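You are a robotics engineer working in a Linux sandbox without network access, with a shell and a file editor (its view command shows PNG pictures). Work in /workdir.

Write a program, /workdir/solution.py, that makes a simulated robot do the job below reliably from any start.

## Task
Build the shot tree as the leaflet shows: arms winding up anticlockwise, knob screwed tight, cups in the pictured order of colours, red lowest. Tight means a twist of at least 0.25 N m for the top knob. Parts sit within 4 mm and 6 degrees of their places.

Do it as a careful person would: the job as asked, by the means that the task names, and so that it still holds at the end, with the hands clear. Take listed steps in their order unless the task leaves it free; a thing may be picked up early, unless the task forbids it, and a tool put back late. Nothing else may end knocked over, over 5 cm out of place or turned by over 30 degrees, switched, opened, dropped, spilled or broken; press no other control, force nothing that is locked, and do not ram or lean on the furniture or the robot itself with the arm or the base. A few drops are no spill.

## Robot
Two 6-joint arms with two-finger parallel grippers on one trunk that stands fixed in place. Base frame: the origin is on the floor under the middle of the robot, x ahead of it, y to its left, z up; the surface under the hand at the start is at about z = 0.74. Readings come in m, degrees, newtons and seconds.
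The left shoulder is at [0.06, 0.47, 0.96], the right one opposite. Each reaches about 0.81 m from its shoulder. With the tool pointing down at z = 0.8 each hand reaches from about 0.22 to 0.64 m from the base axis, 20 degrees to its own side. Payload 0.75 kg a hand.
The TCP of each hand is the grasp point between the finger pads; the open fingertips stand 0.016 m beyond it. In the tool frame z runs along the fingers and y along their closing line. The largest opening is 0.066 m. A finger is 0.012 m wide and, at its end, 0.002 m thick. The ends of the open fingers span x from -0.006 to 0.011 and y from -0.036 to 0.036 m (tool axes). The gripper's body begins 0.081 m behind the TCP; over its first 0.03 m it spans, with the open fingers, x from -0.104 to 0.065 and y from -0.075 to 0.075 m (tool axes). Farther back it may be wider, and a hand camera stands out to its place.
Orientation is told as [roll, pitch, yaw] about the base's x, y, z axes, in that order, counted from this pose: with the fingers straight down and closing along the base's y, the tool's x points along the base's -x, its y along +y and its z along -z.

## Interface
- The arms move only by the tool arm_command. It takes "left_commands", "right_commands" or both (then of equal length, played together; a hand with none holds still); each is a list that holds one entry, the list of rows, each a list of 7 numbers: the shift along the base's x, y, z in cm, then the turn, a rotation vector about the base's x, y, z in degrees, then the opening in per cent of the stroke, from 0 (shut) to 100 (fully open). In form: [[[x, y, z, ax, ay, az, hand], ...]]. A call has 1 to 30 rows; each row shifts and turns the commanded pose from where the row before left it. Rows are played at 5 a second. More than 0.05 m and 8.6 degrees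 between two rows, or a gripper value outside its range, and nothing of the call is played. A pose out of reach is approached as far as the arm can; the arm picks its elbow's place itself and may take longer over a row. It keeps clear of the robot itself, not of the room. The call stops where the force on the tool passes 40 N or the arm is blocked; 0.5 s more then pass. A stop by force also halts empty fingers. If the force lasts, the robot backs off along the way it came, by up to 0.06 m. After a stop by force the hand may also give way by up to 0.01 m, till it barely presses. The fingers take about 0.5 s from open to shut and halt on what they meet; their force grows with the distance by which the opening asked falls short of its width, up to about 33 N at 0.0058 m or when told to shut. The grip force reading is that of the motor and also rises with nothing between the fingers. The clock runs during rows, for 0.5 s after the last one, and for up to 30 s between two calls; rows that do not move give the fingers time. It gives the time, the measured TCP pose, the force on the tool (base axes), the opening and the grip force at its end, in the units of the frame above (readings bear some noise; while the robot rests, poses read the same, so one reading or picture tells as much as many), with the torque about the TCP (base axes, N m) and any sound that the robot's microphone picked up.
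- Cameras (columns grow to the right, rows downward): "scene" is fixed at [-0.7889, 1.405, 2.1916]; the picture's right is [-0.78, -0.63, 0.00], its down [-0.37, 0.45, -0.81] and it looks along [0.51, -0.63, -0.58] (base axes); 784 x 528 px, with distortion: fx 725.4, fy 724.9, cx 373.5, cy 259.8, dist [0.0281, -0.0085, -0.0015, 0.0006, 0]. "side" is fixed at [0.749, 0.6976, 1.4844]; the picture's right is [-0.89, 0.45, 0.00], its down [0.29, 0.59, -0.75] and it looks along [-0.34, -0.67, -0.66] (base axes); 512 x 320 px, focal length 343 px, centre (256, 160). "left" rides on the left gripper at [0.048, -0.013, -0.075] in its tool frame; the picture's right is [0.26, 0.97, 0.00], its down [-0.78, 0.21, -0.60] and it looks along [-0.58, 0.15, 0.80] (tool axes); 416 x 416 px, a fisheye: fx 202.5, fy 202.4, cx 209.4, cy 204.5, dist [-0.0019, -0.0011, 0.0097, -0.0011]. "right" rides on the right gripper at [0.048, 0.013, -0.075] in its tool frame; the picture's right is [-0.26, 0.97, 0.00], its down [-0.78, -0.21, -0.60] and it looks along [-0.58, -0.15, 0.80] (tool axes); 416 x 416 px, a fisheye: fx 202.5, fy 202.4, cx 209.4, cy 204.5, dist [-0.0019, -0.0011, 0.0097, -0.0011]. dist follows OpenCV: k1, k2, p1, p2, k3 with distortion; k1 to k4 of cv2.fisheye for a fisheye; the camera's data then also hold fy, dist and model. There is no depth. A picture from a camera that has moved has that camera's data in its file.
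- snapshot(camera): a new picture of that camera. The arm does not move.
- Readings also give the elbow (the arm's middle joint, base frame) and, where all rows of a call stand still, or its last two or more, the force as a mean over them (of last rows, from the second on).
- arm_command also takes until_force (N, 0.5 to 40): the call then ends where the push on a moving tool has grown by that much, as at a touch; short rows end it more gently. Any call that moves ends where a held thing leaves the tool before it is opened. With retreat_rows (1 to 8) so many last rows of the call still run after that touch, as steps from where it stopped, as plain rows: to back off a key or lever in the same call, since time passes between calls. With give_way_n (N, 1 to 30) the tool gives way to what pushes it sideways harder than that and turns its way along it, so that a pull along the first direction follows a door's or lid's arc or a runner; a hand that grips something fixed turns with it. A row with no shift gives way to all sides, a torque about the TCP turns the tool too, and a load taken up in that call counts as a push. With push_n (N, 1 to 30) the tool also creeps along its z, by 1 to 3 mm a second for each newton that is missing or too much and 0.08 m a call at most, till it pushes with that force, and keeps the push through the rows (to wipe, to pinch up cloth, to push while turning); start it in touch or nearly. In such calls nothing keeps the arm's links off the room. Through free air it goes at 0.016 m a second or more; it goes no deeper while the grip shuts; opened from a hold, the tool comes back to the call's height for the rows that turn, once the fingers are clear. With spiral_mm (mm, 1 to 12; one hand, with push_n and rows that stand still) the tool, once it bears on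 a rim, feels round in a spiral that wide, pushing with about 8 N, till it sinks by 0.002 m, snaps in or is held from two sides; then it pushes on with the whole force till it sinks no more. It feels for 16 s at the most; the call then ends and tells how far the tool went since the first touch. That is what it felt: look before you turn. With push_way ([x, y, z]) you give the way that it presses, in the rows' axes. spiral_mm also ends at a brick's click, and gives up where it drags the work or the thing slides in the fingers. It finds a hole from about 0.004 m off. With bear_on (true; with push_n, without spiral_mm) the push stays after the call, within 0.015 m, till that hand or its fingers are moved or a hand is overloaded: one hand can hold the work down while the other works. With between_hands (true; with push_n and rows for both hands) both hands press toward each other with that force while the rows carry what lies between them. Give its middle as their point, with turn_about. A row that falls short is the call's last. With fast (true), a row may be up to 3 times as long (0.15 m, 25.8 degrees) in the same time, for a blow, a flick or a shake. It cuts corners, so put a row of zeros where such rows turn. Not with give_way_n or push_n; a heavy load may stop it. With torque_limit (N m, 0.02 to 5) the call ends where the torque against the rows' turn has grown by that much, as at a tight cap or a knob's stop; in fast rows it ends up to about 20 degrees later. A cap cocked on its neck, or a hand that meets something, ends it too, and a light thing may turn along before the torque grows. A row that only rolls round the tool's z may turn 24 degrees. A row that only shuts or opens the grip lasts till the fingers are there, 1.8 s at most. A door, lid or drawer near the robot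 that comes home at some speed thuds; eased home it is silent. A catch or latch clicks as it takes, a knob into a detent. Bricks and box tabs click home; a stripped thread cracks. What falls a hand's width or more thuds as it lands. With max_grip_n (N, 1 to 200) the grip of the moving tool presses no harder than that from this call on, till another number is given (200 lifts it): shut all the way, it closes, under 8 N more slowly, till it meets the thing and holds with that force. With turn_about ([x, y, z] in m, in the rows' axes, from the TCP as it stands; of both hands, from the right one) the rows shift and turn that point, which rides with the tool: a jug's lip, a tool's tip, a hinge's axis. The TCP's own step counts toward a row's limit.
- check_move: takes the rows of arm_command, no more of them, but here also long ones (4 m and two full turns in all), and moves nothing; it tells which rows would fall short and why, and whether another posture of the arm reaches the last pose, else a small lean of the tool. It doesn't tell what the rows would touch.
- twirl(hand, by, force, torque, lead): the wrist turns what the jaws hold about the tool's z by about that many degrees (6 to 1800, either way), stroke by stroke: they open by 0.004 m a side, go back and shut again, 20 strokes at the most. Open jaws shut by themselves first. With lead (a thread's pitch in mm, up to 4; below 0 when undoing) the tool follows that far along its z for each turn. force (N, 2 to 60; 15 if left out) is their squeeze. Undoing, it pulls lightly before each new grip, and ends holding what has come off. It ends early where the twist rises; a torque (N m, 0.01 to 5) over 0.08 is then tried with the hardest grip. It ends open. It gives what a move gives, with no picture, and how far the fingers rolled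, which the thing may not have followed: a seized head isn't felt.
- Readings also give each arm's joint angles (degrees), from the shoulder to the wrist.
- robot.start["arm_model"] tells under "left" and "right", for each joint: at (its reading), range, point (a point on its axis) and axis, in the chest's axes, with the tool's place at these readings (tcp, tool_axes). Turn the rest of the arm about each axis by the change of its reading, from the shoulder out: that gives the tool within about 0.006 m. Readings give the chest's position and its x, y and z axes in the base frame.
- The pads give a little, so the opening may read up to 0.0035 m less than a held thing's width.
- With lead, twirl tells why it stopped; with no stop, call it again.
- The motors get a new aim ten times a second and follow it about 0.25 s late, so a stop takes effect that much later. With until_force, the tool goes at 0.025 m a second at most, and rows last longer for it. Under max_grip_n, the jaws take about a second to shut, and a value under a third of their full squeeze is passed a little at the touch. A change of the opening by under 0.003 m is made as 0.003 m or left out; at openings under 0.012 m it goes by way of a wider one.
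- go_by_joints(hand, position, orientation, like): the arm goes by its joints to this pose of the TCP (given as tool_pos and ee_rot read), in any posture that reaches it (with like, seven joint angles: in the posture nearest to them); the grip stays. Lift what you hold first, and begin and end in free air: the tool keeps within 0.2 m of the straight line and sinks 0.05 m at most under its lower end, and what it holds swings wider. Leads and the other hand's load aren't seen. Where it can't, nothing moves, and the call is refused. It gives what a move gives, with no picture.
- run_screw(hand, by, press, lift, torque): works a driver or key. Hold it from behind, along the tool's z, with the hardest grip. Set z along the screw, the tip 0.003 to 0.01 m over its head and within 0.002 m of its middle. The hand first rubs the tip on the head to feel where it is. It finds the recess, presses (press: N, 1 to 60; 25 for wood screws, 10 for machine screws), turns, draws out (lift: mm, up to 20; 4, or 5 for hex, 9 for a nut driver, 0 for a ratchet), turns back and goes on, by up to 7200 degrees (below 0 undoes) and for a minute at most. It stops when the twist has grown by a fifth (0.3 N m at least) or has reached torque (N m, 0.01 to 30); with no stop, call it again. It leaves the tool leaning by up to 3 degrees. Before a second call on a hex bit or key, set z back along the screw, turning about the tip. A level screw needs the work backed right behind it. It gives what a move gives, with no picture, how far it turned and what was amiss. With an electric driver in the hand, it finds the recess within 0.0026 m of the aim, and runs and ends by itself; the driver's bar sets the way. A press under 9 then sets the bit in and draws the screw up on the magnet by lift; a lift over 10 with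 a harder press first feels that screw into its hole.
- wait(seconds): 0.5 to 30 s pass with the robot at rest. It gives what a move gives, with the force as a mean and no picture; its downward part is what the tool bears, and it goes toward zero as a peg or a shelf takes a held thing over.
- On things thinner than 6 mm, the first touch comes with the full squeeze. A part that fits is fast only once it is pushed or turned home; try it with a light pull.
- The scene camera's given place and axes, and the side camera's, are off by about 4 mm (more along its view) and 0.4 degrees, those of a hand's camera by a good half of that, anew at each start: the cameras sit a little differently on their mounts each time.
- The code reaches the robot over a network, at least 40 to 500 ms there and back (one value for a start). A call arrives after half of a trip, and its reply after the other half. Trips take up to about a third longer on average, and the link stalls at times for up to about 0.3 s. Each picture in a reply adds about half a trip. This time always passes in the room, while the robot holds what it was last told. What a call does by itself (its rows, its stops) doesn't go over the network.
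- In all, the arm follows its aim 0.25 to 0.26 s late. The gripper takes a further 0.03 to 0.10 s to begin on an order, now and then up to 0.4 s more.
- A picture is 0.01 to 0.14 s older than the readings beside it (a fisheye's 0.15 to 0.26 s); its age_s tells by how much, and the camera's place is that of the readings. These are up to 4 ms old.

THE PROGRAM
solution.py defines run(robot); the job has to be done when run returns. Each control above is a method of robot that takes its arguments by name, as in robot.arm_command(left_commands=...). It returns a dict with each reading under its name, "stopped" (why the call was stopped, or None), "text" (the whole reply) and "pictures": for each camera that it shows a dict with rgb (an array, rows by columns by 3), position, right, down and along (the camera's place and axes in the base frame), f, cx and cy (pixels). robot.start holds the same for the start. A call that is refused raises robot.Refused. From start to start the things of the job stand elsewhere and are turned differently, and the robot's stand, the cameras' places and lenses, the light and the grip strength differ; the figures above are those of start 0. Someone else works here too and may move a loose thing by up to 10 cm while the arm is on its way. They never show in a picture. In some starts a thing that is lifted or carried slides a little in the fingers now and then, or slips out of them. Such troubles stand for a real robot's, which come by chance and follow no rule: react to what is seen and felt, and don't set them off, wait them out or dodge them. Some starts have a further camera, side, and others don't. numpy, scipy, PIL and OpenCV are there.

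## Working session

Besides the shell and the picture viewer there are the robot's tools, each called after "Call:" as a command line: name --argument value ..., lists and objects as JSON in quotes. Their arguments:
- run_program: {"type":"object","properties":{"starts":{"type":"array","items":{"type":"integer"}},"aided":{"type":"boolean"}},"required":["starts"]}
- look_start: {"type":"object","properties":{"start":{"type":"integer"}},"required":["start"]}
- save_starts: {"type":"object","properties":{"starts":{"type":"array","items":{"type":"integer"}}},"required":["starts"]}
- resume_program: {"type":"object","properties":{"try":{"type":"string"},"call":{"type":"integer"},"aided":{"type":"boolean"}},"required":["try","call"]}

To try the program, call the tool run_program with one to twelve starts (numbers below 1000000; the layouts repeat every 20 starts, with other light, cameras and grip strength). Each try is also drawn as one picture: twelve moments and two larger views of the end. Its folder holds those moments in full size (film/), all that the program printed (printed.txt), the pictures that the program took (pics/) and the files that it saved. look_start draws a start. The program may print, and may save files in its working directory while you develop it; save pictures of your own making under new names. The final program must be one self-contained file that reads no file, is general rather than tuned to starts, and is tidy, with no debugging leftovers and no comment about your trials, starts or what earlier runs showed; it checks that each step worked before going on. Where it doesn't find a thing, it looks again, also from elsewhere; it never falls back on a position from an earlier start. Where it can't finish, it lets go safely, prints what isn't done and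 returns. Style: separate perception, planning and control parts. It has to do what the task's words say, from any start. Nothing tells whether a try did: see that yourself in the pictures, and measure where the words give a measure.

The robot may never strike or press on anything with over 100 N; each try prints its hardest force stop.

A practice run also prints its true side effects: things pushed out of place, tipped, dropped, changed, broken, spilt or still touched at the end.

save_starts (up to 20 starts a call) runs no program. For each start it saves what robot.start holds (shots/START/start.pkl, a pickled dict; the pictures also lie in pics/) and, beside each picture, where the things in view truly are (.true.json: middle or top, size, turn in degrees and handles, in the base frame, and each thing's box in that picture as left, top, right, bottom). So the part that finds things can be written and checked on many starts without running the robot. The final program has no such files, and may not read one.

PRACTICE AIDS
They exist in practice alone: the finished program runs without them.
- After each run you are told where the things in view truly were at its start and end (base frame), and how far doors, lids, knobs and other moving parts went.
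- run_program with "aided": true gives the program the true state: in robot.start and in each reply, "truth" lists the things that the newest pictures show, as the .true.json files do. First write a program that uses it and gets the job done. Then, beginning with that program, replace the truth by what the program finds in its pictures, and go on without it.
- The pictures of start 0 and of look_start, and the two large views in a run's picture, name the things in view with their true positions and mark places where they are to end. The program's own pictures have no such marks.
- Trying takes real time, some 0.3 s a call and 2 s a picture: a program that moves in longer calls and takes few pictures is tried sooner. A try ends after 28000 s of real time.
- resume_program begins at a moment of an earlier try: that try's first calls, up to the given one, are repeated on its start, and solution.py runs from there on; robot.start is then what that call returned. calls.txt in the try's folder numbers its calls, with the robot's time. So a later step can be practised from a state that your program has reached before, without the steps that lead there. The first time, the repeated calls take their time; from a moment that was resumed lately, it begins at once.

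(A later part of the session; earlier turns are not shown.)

```bash
cd /workdir; ls; wc -l src/*.py; cat sub.py
```

```text
__pycache__
a7.py
a8.py
an5.py
an6.py
build.py
dev2.py
dev_drop.py
dev_fault.py
dev_main.py
devlog.py
e1.py
e2.py
e3.py
e4.py
e5.py
e6.py
ed1.py
ed2.py
ed3.py
ed4.py
ed5.py
ed6.py
ed7.py
f0.txt
f1.py
f1.txt
f2.py
f3.py
f4.py
f5.py
f6.py
fa.pkl
fake.py
fb.pkl
final.py
geom.pkl
harness.py
k1.py
k2.py
k3.py
k4.py
k5.py
k6.py
k7.py
k8.py
kin.py
lay.py
mont.py
moves.pkl
old
opt_survey.py
ov
ov.py
p1.py
p2.py
p3.py
p4.py
pics
plot.py
pnp.py
r1.py
r2.py
r3.py
r4.py
r5.py
r6.py
r7.py
replay.py
runs
shots
show.py
solution.py
src
st.py
start0
states
sub.py
t2.py
t3.py
t4.py
v
vis.py
w1.py
w2.py
w3.py
w4.py
x1.py
x10.py
x11.py
x12.py
x13.py
x2.py
x3.py
x4.py
x5.py
x6.py
x7.py
x8.py
x9.py
y1.py
y10.py
y11.py
y12.py
y2.py
y3.py
y4.py
y5.py
y5a.txt
y5b.txt
y6.py
y7.py
y8.py
y9.py
y9a.txt
y9b.txt
z.py
   316 src/a_geometry.py
   714 src/b_perception.py
   419 src/c_planning.py
    99 src/d_control.py
   294 src/e_handling.py
   437 src/f_job.py
  2279 total
A,B,C,Dd,E,F=['/workdir/src/'+n+'.py' for n in ('a_geometry','b_perception','c_planning','d_control','e_handling','f_job')]
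def sub(f,a,b):
    s=open(f).read(); assert s.count(a)==1,(f,a,s.count(a)); open(f,'w').write(s.replace(a,b))
def cut(f,a,b,new):
    "replace from the start of a up to (not including) b"
    s=open(f).read(); assert s.count(a)==1,(f,a,s.count(a)); i=s.index(a); j=s.index(b,i+1) if b else len(s); open(f,'w').write(s[:i]+new+s[j:])
```

```bash
cd /workdir; cat src/a_geometry.py
```

```text
"""Builds the shot tree: eight arms up the post, the knob screwed tight, eight cups on the dishes.

Perception calibrates both robot arms against the things on the table and keeps a map of these things.
Planning picks grasps, places to hand things over and free paths on that map.
Control turns joint paths into rows for the robot. The job strings the steps together and checks each.
Lengths are in metres, angles in radians, poses 4 x 4 matrices; z = 0 is the table top.
"""
import itertools
from collections import Counter, namedtuple
from functools import partial

import cv2
import numpy as np
from scipy.optimize import least_squares
from scipy.sparse.csgraph import dijkstra
from scipy.spatial import ConvexHull
from scipy.spatial.transform import Rotation

MM = 1e-3
DEG = np.pi / 180
TURN = 2 * np.pi
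UP = np.array([0.0, 0.0, 1.0])
SIDES = {"right": -1, "left": 1}
COLOUR_ORDER = ["red", "orange", "yellow", "green", "teal", "blue", "purple", "pink"]


class Trouble(Exception):
    """A step did not work."""


# ======================================================================================================
# Geometry
# ======================================================================================================

def rot(axis, angle):
    """Rotation matrices about a coordinate axis (0, 1 or 2) for one angle or an array of them."""
    angle = np.asarray(angle, float)
    i, j = (axis + 1) % 3, (axis + 2) % 3
    R = np.zeros(angle.shape + (3, 3))
    R[..., axis, axis] = 1
    R[..., i, i] = R[..., j, j] = np.cos(angle)
    R[..., j, i] = np.sin(angle)
    R[..., i, j] = -np.sin(angle)
    return R


def pose(R=np.eye(3), p=(0, 0, 0)):
    R, p = np.asarray(R, float), np.asarray(p, float)
    T = np.zeros(np.broadcast_shapes(R.shape[:-2], p.shape[:-1]) + (4, 4))
    T[..., :3, :3], T[..., :3, 3], T[..., 3, 3] = R, p, 1
    return T


def flat_pose(x, y, yaw=0.0, z=0.0):
    return pose(rot(2, yaw), (x, y, z))


def raised(T, height):
    """The pose moved up by a height, or by each of an array of heights."""
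    return pose(p=np.multiply.outer(height, UP)) @ T


def invert(T):
    return np.linalg.inv(T)


def moved(T, points):
    return points @ np.swapaxes(T[..., :3, :3], -1, -2) + T[..., None, :3, 3]


def from_twist(x):
    return pose(cv2.Rodrigues(np.array(x[3:], float))[0], x[:3])


def to_twist(T):
    return np.r_[T[:3, 3], Rotation.from_matrix(T[:3, :3]).as_rotvec()]


def adjoint(T):
    """Carries a small twist from the frame T into the frame that T is given in."""
    A = np.zeros((6, 6))
    A[:3, :3] = A[3:, 3:] = T[:3, :3]
    A[:3, 3:] = np.cross(T[:3, 3], T[:3, :3].T).T
    return A


def unit(v):
    return v / (np.linalg.norm(v, axis=-1, keepdims=True) + 1e-12)


def wrap(angle, period=TURN):
    return (angle + period / 2) % period - period / 2


def yaw_of(T):
    return np.arctan2(T[1, 0], T[0, 0])


def tilt_of(T):
    return np.arccos(np.clip(T[..., 2, 2], -1, 1))


def between(A, B, shares):
    """Poses on the straight way from A to B."""
    turn = Rotation.from_matrix(B[:3, :3] @ A[:3, :3].T).as_rotvec()
    return pose(Rotation.from_rotvec(np.outer(shares, turn)).as_matrix() @ A[:3, :3],
                A[:3, 3] + np.outer(shares, B[:3, 3] - A[:3, 3]))


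def apart(A, B):
    """Distance and angle between two poses."""
    twist = to_twist(invert(A) @ B)
    return np.linalg.norm(twist[:3]), np.linalg.norm(twist[3:])


def eased(rows):
    """Shares of a way, one a row, that start and end slowly."""
    t = np.arange(1, rows + 1) / rows
    return t - np.sin(TURN * t) / (3 * np.pi)


def spread(shift, turn):
    """Covariance of a twist; shift in mm and turn in degrees, each one number or three."""
    return np.diag(np.r_[np.ones(3) * shift * MM, np.ones(3) * turn * DEG] ** 2)


# ======================================================================================================
# The robot's build
# ======================================================================================================

TABLE_HEIGHT = 0.74
SHOULDER = {side: np.array([0.06, 0.47 * sign, 0.96 - TABLE_HEIGHT]) for side, sign in SIDES.items()}
UPPER_ARM, ELBOW_KINK = np.hypot(0.3, 0.05955), np.arctan2(0.05955, 0.3)
FOREARM, WRIST_TO_TCP = 0.3, 0.1997
JOINT_MIN = np.array([-110, -95, 25, -150, 12, -171]) * DEG
JOINT_MAX = np.array([110, 68, 168, 150, 122, 171]) * DEG
FINGERS_DOWN = np.diag([-1.0, 1.0, -1.0])
FLANGE_TO_TOOL = rot(1, np.pi / 2)
TRUNK_EDGE = np.array([0.182, 0.135])  # x and z of the upper front edge that the robot keeps its hands off
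STROKE = 0.066
PINCH = np.array([0.004, 0.0, 0.012])  # where the fingertips touch a thing, in the tool frame


def forward(side, q):
    """Elbow, wrist and tool pose for joint angles q[..., 6]."""
    swing = rot(2, q[..., 0])
    elbow = SHOULDER[side] + UPPER_ARM * (swing @ rot(1, q[..., 1] + ELBOW_KINK))[..., 2]
    forearm = swing @ rot(1, q[..., 1] + q[..., 2] - np.pi / 2)
    wrist = elbow + FOREARM * forearm[..., 0]
    flange = forearm @ rot(0, q[..., 3]) @ rot(1, q[..., 4]) @ rot(0, q[..., 5])
    return elbow, wrist, pose(flange @ FLANGE_TO_TOOL, wrist + WRIST_TO_TCP * flange[..., 0])


def inverse(side, T):
    """Joint angles for tool poses T[..., 4, 4]; a pose out of reach gives a straight elbow."""
    wrist = T[..., :3, 3] - WRIST_TO_TCP * T[..., :3, 2] - SHOULDER[side]
    out, height = np.hypot(wrist[..., 0], wrist[..., 1]), wrist[..., 2]
    span = np.hypot(out, height)
    bend = np.arccos(np.clip((UPPER_ARM ** 2 + span ** 2 - FOREARM ** 2) / (2 * UPPER_ARM * span), -1, 1))
    lean = np.arctan2(out, height) - bend
    dip = np.arctan2(UPPER_ARM * np.cos(lean) - height, out - UPPER_ARM * np.sin(lean))
    swing = np.arctan2(wrist[..., 1], wrist[..., 0])
    M = np.swapaxes(rot(2, swing) @ rot(1, dip), -1, -2) @ T[..., :3, :3] @ FLANGE_TO_TOOL.T
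    return np.stack([swing, lean - ELBOW_KINK, dip + np.pi / 2 - lean + ELBOW_KINK,
                     np.arctan2(M[..., 1, 0], -M[..., 2, 0]), np.arccos(np.clip(M[..., 0, 0], -1, 1)),
                     np.arctan2(M[..., 0, 1], M[..., 0, 2])], -1)


def within_limits(q):
    return ((q >= JOINT_MIN) & (q <= JOINT_MAX)).all(-1)


def gravity_levers(side, q):
    """How strongly the arm's weight loads each joint, as lever lengths."""
    elbow, wrist, tool = forward(side, q)
    out = rot(2, q[..., 0])[..., 0]
    forearm = unit(wrist - elbow)
    hand = 0.05 * tool[..., :3, 2]
    at_elbow = wrist - elbow + hand
    at_shoulder = at_elbow + 1.5 * (elbow - SHOULDER[side])
    pitch_axis = unit(np.cross(forearm, hand))
    zero = np.zeros(q.shape[:-1])
    return np.stack([zero, (at_shoulder * out).sum(-1), (at_elbow * out).sum(-1),
                     -np.cross(forearm, hand)[..., 2], -np.cross(pitch_axis, hand)[..., 2], zero], -1)


def leaning(azimuth, tilt, camera_on_top):
    """Tool orientation whose fingers lean by tilt toward an azimuth and close along a level line."""
    return rot(2, azimuth) @ rot(1, -np.asarray(tilt)) @ FINGERS_DOWN @ rot(2, np.pi * np.asarray(camera_on_top))


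def pinching(point, R):
    """Tool pose with orientation R that has its fingertips at a point."""
    return pose(R, point - R @ PINCH)


def swung(angle):
    """A turn about the line between the fingertips, in the tool's frame."""
    return pinching(PINCH, rot(1, angle))


# Balls (x, y, z, radius; mm) that cover a finger, with y counted outward from its pad, and the rest of a hand.
FINGER_BALLS = MM * np.array([
    (4, 2, 11, 5), (3, 4, -1, 8), (2, 7, -16, 11), (-7, 10, -33, 11), (11, 10, -33, 11),
    (-11, 16, -54, 15), (15, 16, -54, 15), (0, 20, -72, 18)])
BODY_BALLS = MM * np.array(
    [(x, y, -97, 19) for x in (-12, 12) for y in (-60, -30, 0, 30, 60)]
    + [(0, y, -127, 28) for y in (-45, 0, 45)] + [(0, 0, -160, 38), (0, 0, -200, 40)]
    + [(-88, -8, -113, 26), (-88, 8, -113, 26), (-50, 0, -112, 20), (47, -12, -90, 19), (47, 12, -90, 19)])
# Convex pieces of a finger (mm) as the hand's own camera sees it.
FINGER_OUTLINE = [MM * np.array(piece) for piece in (
    [(x, y, 16) for x in (-2, 9.5) for y in (0, 2)] + [(x, y, -46) for x in (-21, 24) for y in (2.5, 24)],
    [(x, y, z) for x, z in ((-25, -46), (26, -44), (29, -55), (26, -72), (-25, -72)) for y in (5, 30)])]


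def hand_balls(opening):
    finger = FINGER_BALLS + (0, opening / 2, 0, 0)
    return np.vstack([finger, finger * (1, -1, 1, 1), BODY_BALLS])


# ======================================================================================================
# The parts' shapes
# ======================================================================================================

BASE_RADIUS, BASE_HEIGHT, FIRST_SEAT = 0.078, 0.012, 0.0335
POST_FLAT, POST_SHOULDER, POST_TOP, STUD_TOP = 0.012, 0.1945, 0.2005, 0.214
RING_FLAT, BORE_FLAT, RING_HEIGHT = 0.018, 0.01235, 0.021
ARM_LENGTH, DISH_RADIUS, DISH_HEIGHT, DISH_FLOOR = 0.098, 0.023, 0.014, 0.004
CUP_FOOT, CUP_RIM, CUP_HEIGHT = 0.017, 0.0225, 0.056
KNOB_RADIUS, KNURL_HEIGHT, KNOB_HEIGHT, THREAD_PITCH = 0.018, 0.013, 0.0365, 0.00125
FACET, CROWN = np.pi / 4, ARM_LENGTH + DISH_RADIUS

# layers: groups of convex pieces, later groups in front; hole: the two mouths of a bore;
# creases: sharp edges (both ends and both faces' normals);
# drums: upright cylinders (x, bottom, top, radius, bore) that fill the part.
Shape = namedtuple("Shape", "name layers hole creases drums centre")


def circle(radius, z, x=0.0, corners=32, phase=0.0):
    a = (np.arange(corners) + phase) * TURN / corners
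    return np.c_[x + radius * np.cos(a), radius * np.sin(a), np.full(corners, z)]


def octagon(flat, z):
    return circle(flat / np.cos(FACET / 2), z, corners=8, phase=0.5)


def lathe(*profile, x=0.0, corners=32):
    return np.vstack([circle(radius, z, x, corners) for radius, z in profile])


def creases_of(piece):
    hull = ConvexHull(piece)
    normals = hull.equations[:, :3]
    return np.array([(*piece[np.delete(hull.simplices[face], k)], normals[face], normals[other])
                     for face, others in enumerate(hull.neighbors) for k, other in enumerate(others)
                     if face < other and normals[face] @ normals[other] < 0.95])


RING = np.vstack([octagon(RING_FLAT, 0), octagon(RING_FLAT, RING_HEIGHT)])
BORE = (octagon(BORE_FLAT, 0), octagon(BORE_FLAT, RING_HEIGHT))
POST = np.vstack([octagon(POST_FLAT, FIRST_SEAT), octagon(POST_FLAT, POST_SHOULDER), octagon(0.009, POST_TOP)])
NO_CREASES = np.zeros((0, 4, 3))
ARM = Shape(
    "arm",
    [[RING, np.array(list(itertools.product((RING_FLAT, ARM_LENGTH - 0.022), (-0.005, 0.005), (0, 0.008)))),
      lathe((DISH_RADIUS, 0), (DISH_RADIUS, DISH_HEIGHT), x=ARM_LENGTH)]],
    BORE,
    np.array([c for c in creases_of(RING) if c[:2, 2].min() > 0]
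             + [(a, b, UP, unit(-(a + b) * (1, 1, 0))) for a, b in zip(BORE[1], np.roll(BORE[1], 1, 0))]),
    np.array([(0, 0, RING_HEIGHT, 0.019, 0.0128), (ARM_LENGTH, 0, DISH_HEIGHT, DISH_RADIUS, 0)]
             + [(x, 0, 0.008, 0.006, 0) for x in (0.025, 0.036, 0.047, 0.058, 0.069)]),
    np.array([0.05, 0, 0.008]))
CUP = Shape(
    "cup", [[lathe((CUP_FOOT, 0), (CUP_RIM, CUP_HEIGHT))]], (), NO_CREASES,
    np.array([(0, 0, 0.02, 0.019, 0), (0, 0.02, 0.04, 0.021, 0), (0, 0.04, CUP_HEIGHT, CUP_RIM, 0)]),
    np.array([0, 0, 0.03]))
KNOB = Shape(
    "knob",
    [[lathe((KNOB_RADIUS, 0), (KNOB_RADIUS, KNURL_HEIGHT)),
      lathe((0.0073, KNURL_HEIGHT), (0.0122, 0.0287), (0.00785, KNOB_HEIGHT))]], (), NO_CREASES,
    np.array([(0, 0, KNURL_HEIGHT, KNOB_RADIUS, 0), (0, KNURL_HEIGHT, KNOB_HEIGHT, 0.0122, 0)]),
    np.array([0, 0, 0.013]))
TREE = Shape(
    "tree",
    [[lathe((BASE_RADIUS, 0), (BASE_RADIUS, BASE_HEIGHT), corners=64)],
     [POST, lathe((0.004, POST_TOP), (0.004, STUD_TOP), corners=16)]], (),
    np.array([c for c in creases_of(POST) if c[:2, 2].max() > FIRST_SEAT]),
    np.array([(0, 0, BASE_HEIGHT, BASE_RADIUS, 0), (0, 0, FIRST_SEAT, 0.019, 0), (0, 0, POST_TOP, 0.0125, 0),
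              (0, 0, STUD_TOP, 0.004, 0)]),
    np.array([0, 0, 0.006]))
IN_DISH = flat_pose(ARM_LENGTH, 0, 0, DISH_FLOOR)


def seat(level):
    """Pose of the arm on that level (0 is the lowest) in the frame of the base."""
    return flat_pose(0, 0, level * FACET, FIRST_SEAT + level * RING_HEIGHT)


def resting(shape, R):
    """The poses in which a part with the orientations R touches the table."""
    return pose(R, np.multiply.outer(-(R[..., 2, :] @ np.vstack(shape.layers[0]).T).min(-1), UP))


def balls_of(shape):
    """Balls (x, y, z, radius) that roughly cover a part."""
    x, bottom, top, radius, _ = shape.drums.T
    half = np.minimum(radius, (top - bottom) / 2 + 0.002)
    balls = []
    for k in range(len(x)):
        inner = radius[k] - half[k]
        centres = circle(inner, (bottom[k] + top[k]) / 2, x[k], 6 if inner > 0.002 else 1)
        balls.append(np.c_[centres, np.full(len(centres), half[k])])
    return np.vstack(balls)
```

```bash
cd /workdir; sed -n 1,380p src/b_perception.py
```

```text
# ======================================================================================================
# Perception: pictures
# ======================================================================================================

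# Middle and half width of each colour's hues, in degrees.
HUES = {"red": (359, 10), "orange": (19, 10), "gold": (44, 17), "yellow": (53, 10), "green": (118, 25),
        "teal": (178, 18), "blue": (226, 16), "purple": (268, 18), "pink": (332, 14)}
WORK_AREA = np.array([(0.2, -0.62), (0.86, 0.62)])


def camera_reading(picture):
    u, _, v = np.linalg.svd(np.array([picture["right"], picture["down"], picture["along"]], float).T)
    return pose(u @ v, np.array(picture["position"]) - TABLE_HEIGHT * UP)


def ramp(value, start, end):
    return np.clip((value - start) / (end - start), 0, 1)


def sample(image, pixels):
    """Values of an image at pixels[..., 2]; zero outside it."""
    flat = np.asarray(pixels, np.float32).reshape(len(pixels), -1, 2)
    values = cv2.remap(image, flat, None, cv2.INTER_LINEAR, borderValue=0)
    return values.reshape(pixels.shape[:-1] + image.shape[2:])


def on_level(origin, directions, height):
    """Where rays meet a level plane; rays that miss it end far away."""
    return origin + directions * ((height - origin[2]) / np.minimum(directions[..., 2:], -0.01))


def in_work_area(points, margin=0.0):
    return ((points[..., :2] > WORK_AREA[0] - margin) & (points[..., :2] < WORK_AREA[1] + margin)).all(-1)


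class View:
    """A picture of a hand's fisheye camera, with the joint readings and the opening that go with it."""

    def __init__(self, side, picture, mount, q, opening):
        self.side, self.q = side, q
        self.focal = np.array([picture["f"], picture["fy"]])
        self.middle = np.array([picture["cx"], picture["cy"]])
        self.bend = np.r_[picture["dist"][::-1], 1]
        self.read = self.camera = forward(side, q)[2] @ mount  # the map corrects the camera's pose
        self.size = picture["rgb"].shape[:2]
        self.clear = self.unhidden(invert(mount), opening)
        light = (picture["rgb"] / np.float32(255)) ** 2.2
        self.light = light / self.table_colour(light)
        self.tone = self.light ** (1 / 2.2)
        self.hsv = cv2.cvtColor(cv2.GaussianBlur(self.tone, (0, 0), 0.6), cv2.COLOR_RGB2HSV)
        dx, dy = (cv2.Sobel(self.tone, cv2.CV_32F, *order, scale=1 / 8) for order in ((1, 0), (0, 1)))
        self.slopes = np.dstack([(dx * dx).mean(2), 2 * (dx * dy).mean(2), (dy * dy).mean(2)])
        self.likenesses = {}

    def distorted(self, angle):
        return angle * np.polyval(self.bend, angle ** 2)

    def project(self, points):
        """Pixels of points given in the camera's frame."""
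        off_axis = np.hypot(points[..., 0], points[..., 1]) + 1e-12
        scale = self.distorted(np.arctan2(off_axis, points[..., 2])) / off_axis
        return self.middle + self.focal * points[..., :2] * scale[..., None]

    def rays(self, pixels):
        flat = (pixels - self.middle) / self.focal
        off_axis = np.linalg.norm(flat, axis=-1, keepdims=True) + 1e-12
        angles = np.linspace(0, 1.55, 200)
        angle = np.interp(off_axis, self.distorted(angles), angles)
        return np.concatenate([flat * np.sin(angle) / off_axis, np.cos(angle)], -1)

    def unhidden(self, from_tool, opening):
        """Mask of the pixels inside the lens's circle that the hand itself does not cover."""
        mask = np.zeros(self.size, np.uint8)
        cv2.circle(mask, tuple(int(c) for c in self.middle), int(1.13 * self.focal[0]), 1, -1)
        mask[int(self.middle[1] + 0.88 * self.focal[1]):] = 0
        for piece, sign in itertools.product(FINGER_OUTLINE, (1, -1)):
            piece = (piece + (0, opening / 2, 0)) * (1, sign, 1)
            self.paint(mask, moved(from_tool, np.linspace(piece[:, None], piece[None], 7).reshape(-1, 3)), 0)
        return cv2.erode(mask, np.ones((7, 7), np.uint8), borderValue=0).astype(np.float32)

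    def paint(self, mask, points, value):
        cv2.fillConvexPoly(mask, cv2.convexHull(self.project(points).round().astype(np.int32)), value)

    def table_colour(self, light):
        rows, columns = np.nonzero(self.clear[::4, ::4])
        spots = on_level(self.read[:3, 3], self.rays(4.0 * np.c_[columns, rows]) @ self.read[:3, :3].T, 0)
        colours = light[::4, ::4][rows, columns]
        on_table = in_work_area(spots, -0.08)
        colours = colours[on_table] if on_table.sum() > 200 else colours
        low, high = np.percentile(colours.min(1), (50, 90))
        return np.median(colours[(colours.min(1) >= low) & (colours.min(1) <= high)], 0) + np.float32(1e-3)

    def likeness(self, colour):
        """For each pixel, from 0 to 1, how much it looks like a part of that colour."""
        if colour not in self.likenesses:
            hue, saturation, value = np.moveaxis(self.hsv, 2, 0)
            if colour == "dark":
                like = ramp(value, 0.62, 0.42) * ramp(saturation * value, 0.2, 0.12)
            else:
                middle, width = HUES[colour]
                like = ramp(np.abs(wrap(hue - middle, 360)), width + 3, width - 3)
                like = like * ramp(saturation, 0.15, 0.35) * ramp(value, 0.08, 0.16)
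                if colour == "gold":
                    like = np.maximum(like, ramp(value, 1.15, 1.25))
            self.likenesses[colour] = like.astype(np.float32)
        return self.likenesses[colour]


# ======================================================================================================
# Perception: fitting a part's edges to a picture
# ======================================================================================================

# points and normals in the part's frame; outer tells the outline from creases.
Edges = namedtuple("Edges", "points normals outer")
# information and evidence: normal equations of the twist; quality: share of the outline that was found.
Fit = namedtuple("Fit", "twist information evidence quality surprise")


def along_edges(starts, ends, eye, step):
    """Points a given angle apart on a chain of straight edges, with normals square to the line of sight."""
    lengths = np.linalg.norm(unit(starts - eye) - unit(ends - eye), axis=1) + 1e-9
    reached = np.r_[0, np.cumsum(lengths)]
    places = np.arange(step / 2, reached[-1], step)
    k = np.searchsorted(reached, places) - 1
    near, far = np.linalg.norm(starts[k] - eye, axis=1), np.linalg.norm(ends[k] - eye, axis=1)
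    share = (places - reached[k]) / lengths[k]
    points = starts[k] + (ends - starts)[k] * (share * near / (share * near + (1 - share) * far))[:, None]
    return points, unit(np.cross((ends - starts)[k], points - eye))


def edges_of(shape, eye, step):
    """The edges of a part that show from an eye in its frame."""
    def rim(piece):
        rays = unit(piece - eye)
        axis = unit(rays.mean(0))
        right = unit(np.cross(axis, (0.3, 0.5, 0.8)))
        flat = rays @ np.c_[right, np.cross(axis, right)] / np.maximum(rays @ axis, 1e-3)[:, None]
        corners = piece[cv2.convexHull((1000 * flat).astype(np.float32), returnPoints=False)[:, 0]]
        return corners, np.roll(corners, -1, 0)

    def depth(points, loop):
        return -(unit(points - eye) @ unit(np.cross(loop[1] - loop[0], loop[0] - eye)).T).max(1)

    found = []
    loops = [(layer, rim(piece)) for layer, pieces in enumerate(shape.layers) for piece in pieces]
    for layer, loop in loops:
        points, normals = along_edges(*loop, eye, step)
        keep = np.ones(len(points), bool)
        for other_layer, other in loops:
            if other is not loop and other_layer >= layer:
                keep &= depth(points, other) < -step / 2
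        found.append((points[keep], normals[keep], np.ones(keep.sum(), bool)))
    mouths = [rim(mouth) for mouth in shape.hole]
    for loop, other in zip(mouths, mouths[::-1]):
        points, normals = along_edges(*loop, eye, step)
        keep = depth(points, other) > step / 2
        found.append((points[keep], -normals[keep], np.ones(keep.sum(), bool)))
    facing = (unit(eye - shape.creases[:, :1]) * shape.creases[:, 2:]).sum(2).min(1) > 0.09
    if facing.any() and np.linalg.norm(shape.creases[:, 0] - eye, axis=1).min() < 0.2:
        points, normals = along_edges(shape.creases[facing, 0], shape.creases[facing, 1], eye, step)
        found.append((points, normals, np.zeros(len(points), bool)))
    return Edges(*map(np.concatenate, zip(*found)))


def project_edges(view, T, edges):
    """Pixels and normals of edges for a pose T in the camera's frame, and the pixels' change with its twist."""
    points = moved(T, edges.points)
    pixels = view.project(points)
    by_shift = np.stack([view.project(points + 1e-5 * axis) - pixels for axis in T[:3, :3].T], 2) / 1e-5
    normals = unit((by_shift @ edges.normals[:, :, None])[..., 0])
    return pixels, normals, np.concatenate([by_shift, np.cross(edges.points[:, None], by_shift)], 2)


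def search_pose(view, T, edges, likeness, doubt):
    """The twist, within a covariance, that lays the edges best on the picture, by ever closer sampling."""
    some = slice(None, None, len(edges.points) // 120 + 1)
    edges = Edges(*(field[some] for field in edges))
    pixels, normals, change = project_edges(view, T, edges)
    across = (normals[:, :, None] * change).sum(1)
    products = np.c_[normals[:, 0] ** 2, normals.prod(1), normals[:, 1] ** 2]
    random = np.random.default_rng(0)
    stiffness = np.linalg.inv(doubt)
    middle, scatter = np.zeros(6), doubt
    for _ in range(6):
        blur = np.sqrt(((across @ scatter) * across).sum(1).mean())
        if blur < 0.7:
            break
        twists = middle + random.standard_normal((300, 6)) @ np.linalg.cholesky(scatter).T
        twists[0] = middle
        tried = pixels + np.moveaxis(change @ twists.T, 2, 0)
        reach = np.clip(0.6 * blur, 1.5, 5) * normals
        step = sample(likeness, tried - reach) - sample(likeness, tried + reach)
        slope = np.sqrt(np.maximum((sample(view.slopes, tried) * products).sum(2), 0))
        score = (step * edges.outer + np.minimum(slope / 0.07, 1)).mean(1)
        score -= 0.008 * ((twists @ stiffness) * twists).sum(1)
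        best = twists[np.argsort(-score)[:20]]
        middle, scatter = best[:10].mean(0), np.cov(best.T) + 0.03 * scatter
    return middle


def find_edges(view, pixels, normals, outer, likeness, reach):
    """Offsets along the normals to the likeliest edge in the picture, and how plain each one is (0 to 1)."""
    offsets = np.arange(-reach - 1.5, reach + 1.6, 0.5)
    lines = pixels[:, None] + normals[:, None] * offsets[:, None]
    aside = 0.8 * (normals[:, ::-1] * (1, -1))[:, None]
    light = (sample(view.light, lines + aside) + sample(view.light, lines - aside)) / 2
    slope = np.linalg.norm(light[:, 1:-3] + light[:, :-4] - light[:, 3:-1] - light[:, 4:], axis=2)
    before, peak, after = slope[:, :-2], slope[:, 1:-1], slope[:, 2:]
    tone, like = light ** (1 / 2.2), sample(likeness, lines)
    plain = ramp(np.linalg.norm(tone[:, :-6] - tone[:, 6:], axis=2), 0.04, 0.25) * (peak >= before) * (peak > after)
    expected = 1 + 0.6 * outer[:, None] * (like[:, :-6] - like[:, 6:])
    k = np.argmax(plain * expected * np.exp(-0.5 * (offsets[3:-3] / reach) ** 2), 1)
    before, peak, after, plain = (a[np.arange(len(k)), k] for a in (before, peak, after, plain))
    return offsets[3:-3][k] + 0.25 * (before - after) / np.minimum(before - 2 * peak + after, -1e-6), plain


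def fit_pose(view, T, edges, likeness, doubt):
    """Fits the twist of a part whose pose T in the camera's frame is known up to a covariance."""
    twist = np.r_[search_pose(view, T, edges, likeness, doubt), 0]  # the last entry widens the outline
    stiffness = np.diag(np.r_[np.zeros(6), 1 / 0.3 ** 2])
    stiffness[:6, :6] = np.linalg.inv(doubt)
    for reach in (3.0, 2.0, 1.5):
        pixels, normals, change = project_edges(view, T @ from_twist(twist[:6]), edges)
        offsets, plain = find_edges(view, pixels, normals, edges.outer, likeness, reach)
        A = np.c_[(normals[:, :, None] * change).sum(1), edges.outer]
        target = offsets + A[:, :6] @ twist[:6]
        for _ in range(4):
            miss = target - A @ twist
            weighted = A.T * plain / (1 + (3 * miss / reach) ** 2) ** 2 / 0.45 ** 2
            twist = np.linalg.solve(weighted @ A + stiffness, weighted @ target)
    H, b = weighted @ A, weighted @ target
    widening = H[:6, 6] / (H[6, 6] + stiffness[6, 6])
    quality = np.mean(((np.abs(miss) < 1) & (plain > 0.3))[edges.outer])
    return Fit(twist[:6], H[:6, :6] - np.outer(widening, H[6, :6]), b[:6] - widening * b[6], quality,
               twist @ stiffness @ twist)


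# ======================================================================================================
# Perception: the map
# ======================================================================================================

# What sets a robot arm's true pose apart from its readings: joint offsets, joint flex per lever, the twist of
# its stand, a slack that changes with the posture and the twist of its camera.
OFFSETS, FLEX, STAND, SLACK, MOUNT = range(5)
CALIBRATION_DOUBT = [np.eye(6) * (3 * DEG) ** 2, np.diag((np.array([0.01, 2, 2, 7, 7, 0.01]) * DEG) ** 2),
                     spread(6, 0.1), spread(1.0, 0.25), spread(2.5, 0.25)]
MOST_BODIES = 18


class Body:
    """A part on the map. Its pose is kept in the frame of its holder: None, a side's hand or the tree."""

    def __init__(self, shape, colour, number):
        self.shape, self.colour = shape, colour
        self.slot = slice(60 + 6 * number, 66 + 6 * number)
        self.name = f"{colour} {shape.name}" if shape is CUP else shape.name
        self.holder, self.local = None, np.eye(4)
        self.lost = self.seen = self.missed = False
        self.hanging = 0.0  # how far above its seat an arm on the post may still be

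    def astray(self):
        """Whether the part is lost, or what it stands on."""
        return self.lost or isinstance(self.holder, Body) and self.holder.astray()

    def centre(self):
        """The middle of the part, in its holder's frame."""
        return moved(self.local, self.shape.centre[None])[0]

    def awry(self):
        """Whether a loose part does not stand flat on the table."""
        return self.holder is None and (tilt_of(self.local) > 3 * DEG or self.local[2, 3] > 0.004)


class Drums:
    """The cylinders that fill some parts, for tests of what they hide and of what touches them."""

    def __init__(self, placed):
        rows = [np.r_[moved(T, np.array([[x, 0, (bottom + top) / 2]]))[0], T[:3, 2], (top - bottom) / 2, radius, bore]
                for shape, T in placed for x, bottom, top, radius, bore in shape.drums]
        rows = np.reshape(rows, (-1, 9))
        self.middle, self.axis = rows[:, :3], rows[:, 3:6]
        self.half, self.radius, self.bore = rows[:, 6:].T

    def split(self, points):
        offset = points[..., None, :] - self.middle
        along = (offset * self.axis).sum(-1)
        return along, offset - along[..., None] * self.axis

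    def hide(self, points, eye, margin):
        (start, off_start), (end, off_end) = self.split(points), self.split(eye)
        rise, run = end - start + 1e-9, off_end - off_start
        first, last = np.sort(np.clip([(-self.half - start) / rise, (self.half - start) / rise], 0, 1), 0)
        nearest = np.clip(-(off_start * run).sum(-1) / ((run * run).sum(-1) + 1e-12), first, last)
        entering, passing, leaving = (np.linalg.norm(off_start + t[..., None] * run, axis=-1)
                                      for t in (first, nearest, last))
        through_bore = np.maximum(entering, leaving) < self.bore - margin
        return ((last > first) & (passing < self.radius + margin) & ~through_bore).any(1)

    def distance(self, points, limit=0.08):
        """From each point to the nearest drum, up to a limit; below zero inside one."""
        flat = points.reshape(-1, 3)
        result = np.full(len(flat), limit)
        bounds = np.hypot(self.half, self.radius) + limit
        squared = (flat ** 2).sum(1)[:, None] + (self.middle ** 2).sum(1) - flat @ (2 * self.middle.T)
        point, drum = np.nonzero(squared < bounds ** 2)
        along = ((flat[point] - self.middle[drum]) * self.axis[drum]).sum(1)
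        out = np.sqrt(np.maximum(squared[point, drum] - along ** 2, 0)) - self.radius[drum]
        above = np.abs(along) - self.half[drum]
        gap = np.hypot(np.maximum(out, 0), np.maximum(above, 0)) + np.minimum(np.maximum(out, above), 0)
        np.minimum.at(result, point, gap)
        return result.reshape(points.shape[:-1])


class Map:
    """A Kalman filter over the calibration of both robot arms and the poses of all parts."""

    def __init__(self, mounts):
        self.mounts = mounts
        self.calibration = {side: np.zeros((5, 6)) for side in SIDES}
        self.posture = {side: np.zeros(6) for side in SIDES}
        self.bodies = []
        self.doubt = np.zeros((60 + 6 * MOST_BODIES,) * 2)
        for side, (term, doubt) in itertools.product(SIDES, enumerate(CALIBRATION_DOUBT)):
            self.doubt[self.slot(side, term), self.slot(side, term)] = doubt

    @staticmethod
    def slot(side, term):
        first = 15 * (SIDES[side] + 1) + 6 * term
        return slice(first, first + 6)

    def true_joints(self, side, q):
        terms = self.calibration[side]
        return q + terms[OFFSETS] + terms[FLEX] * gravity_levers(side, q)

    def tool(self, side, q=None):
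        """True pose of the tool at joint readings q, by default at the present ones."""
        terms = self.calibration[side]
        nominal = forward(side, self.true_joints(side, self.posture[side] if q is None else q))[2]
        return from_twist(terms[STAND]) @ nominal @ from_twist(terms[SLACK])

    def camera(self, side, q=None):
        return self.tool(side, q) @ self.mounts[side] @ from_twist(self.calibration[side][MOUNT])

    def readings(self, side, T):
        """Joint readings at which the tool truly has the poses T."""
        terms = self.calibration[side]
        q = inverse(side, invert(from_twist(terms[STAND])) @ T @ invert(from_twist(terms[SLACK]))) - terms[OFFSETS]
        return q - terms[FLEX] * gravity_levers(side, q)

    def pose(self, body):
        if body.holder is None:
            return body.local
        return (self.tool(body.holder) if body.holder in SIDES else self.pose(body.holder)) @ body.local

    def placed(self, without=()):
        """Shapes and poses of the parts; an arm that may hang anywhere on the post comes several times."""
        return [(body.shape, raised(self.pose(body), height)) for body in self.bodies if body not in without
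                for height in np.linspace(0, body.hanging, int(np.ceil(body.hanging / 0.016)) + 1)]

    def drums(self, without=()):
        return Drums(self.placed(without))

    def loose(self):
        """The parts that lie on the table."""
        return [body for body in self.bodies if body.holder is None and body.shape is not TREE]

    def add(self, shape, colour):
        self.bodies.append(Body(shape, colour, len(self.bodies)))
        return self.bodies[-1]

    def put(self, body, local, doubt, holder=None):
        """Starts a part's estimate afresh."""
        body.holder, body.local, body.lost = holder, local, False
        self.doubt[body.slot] = self.doubt[:, body.slot] = 0
        self.loosen(body, doubt)

    def loosen(self, body, doubt):
        self.doubt[body.slot, body.slot] += doubt
```

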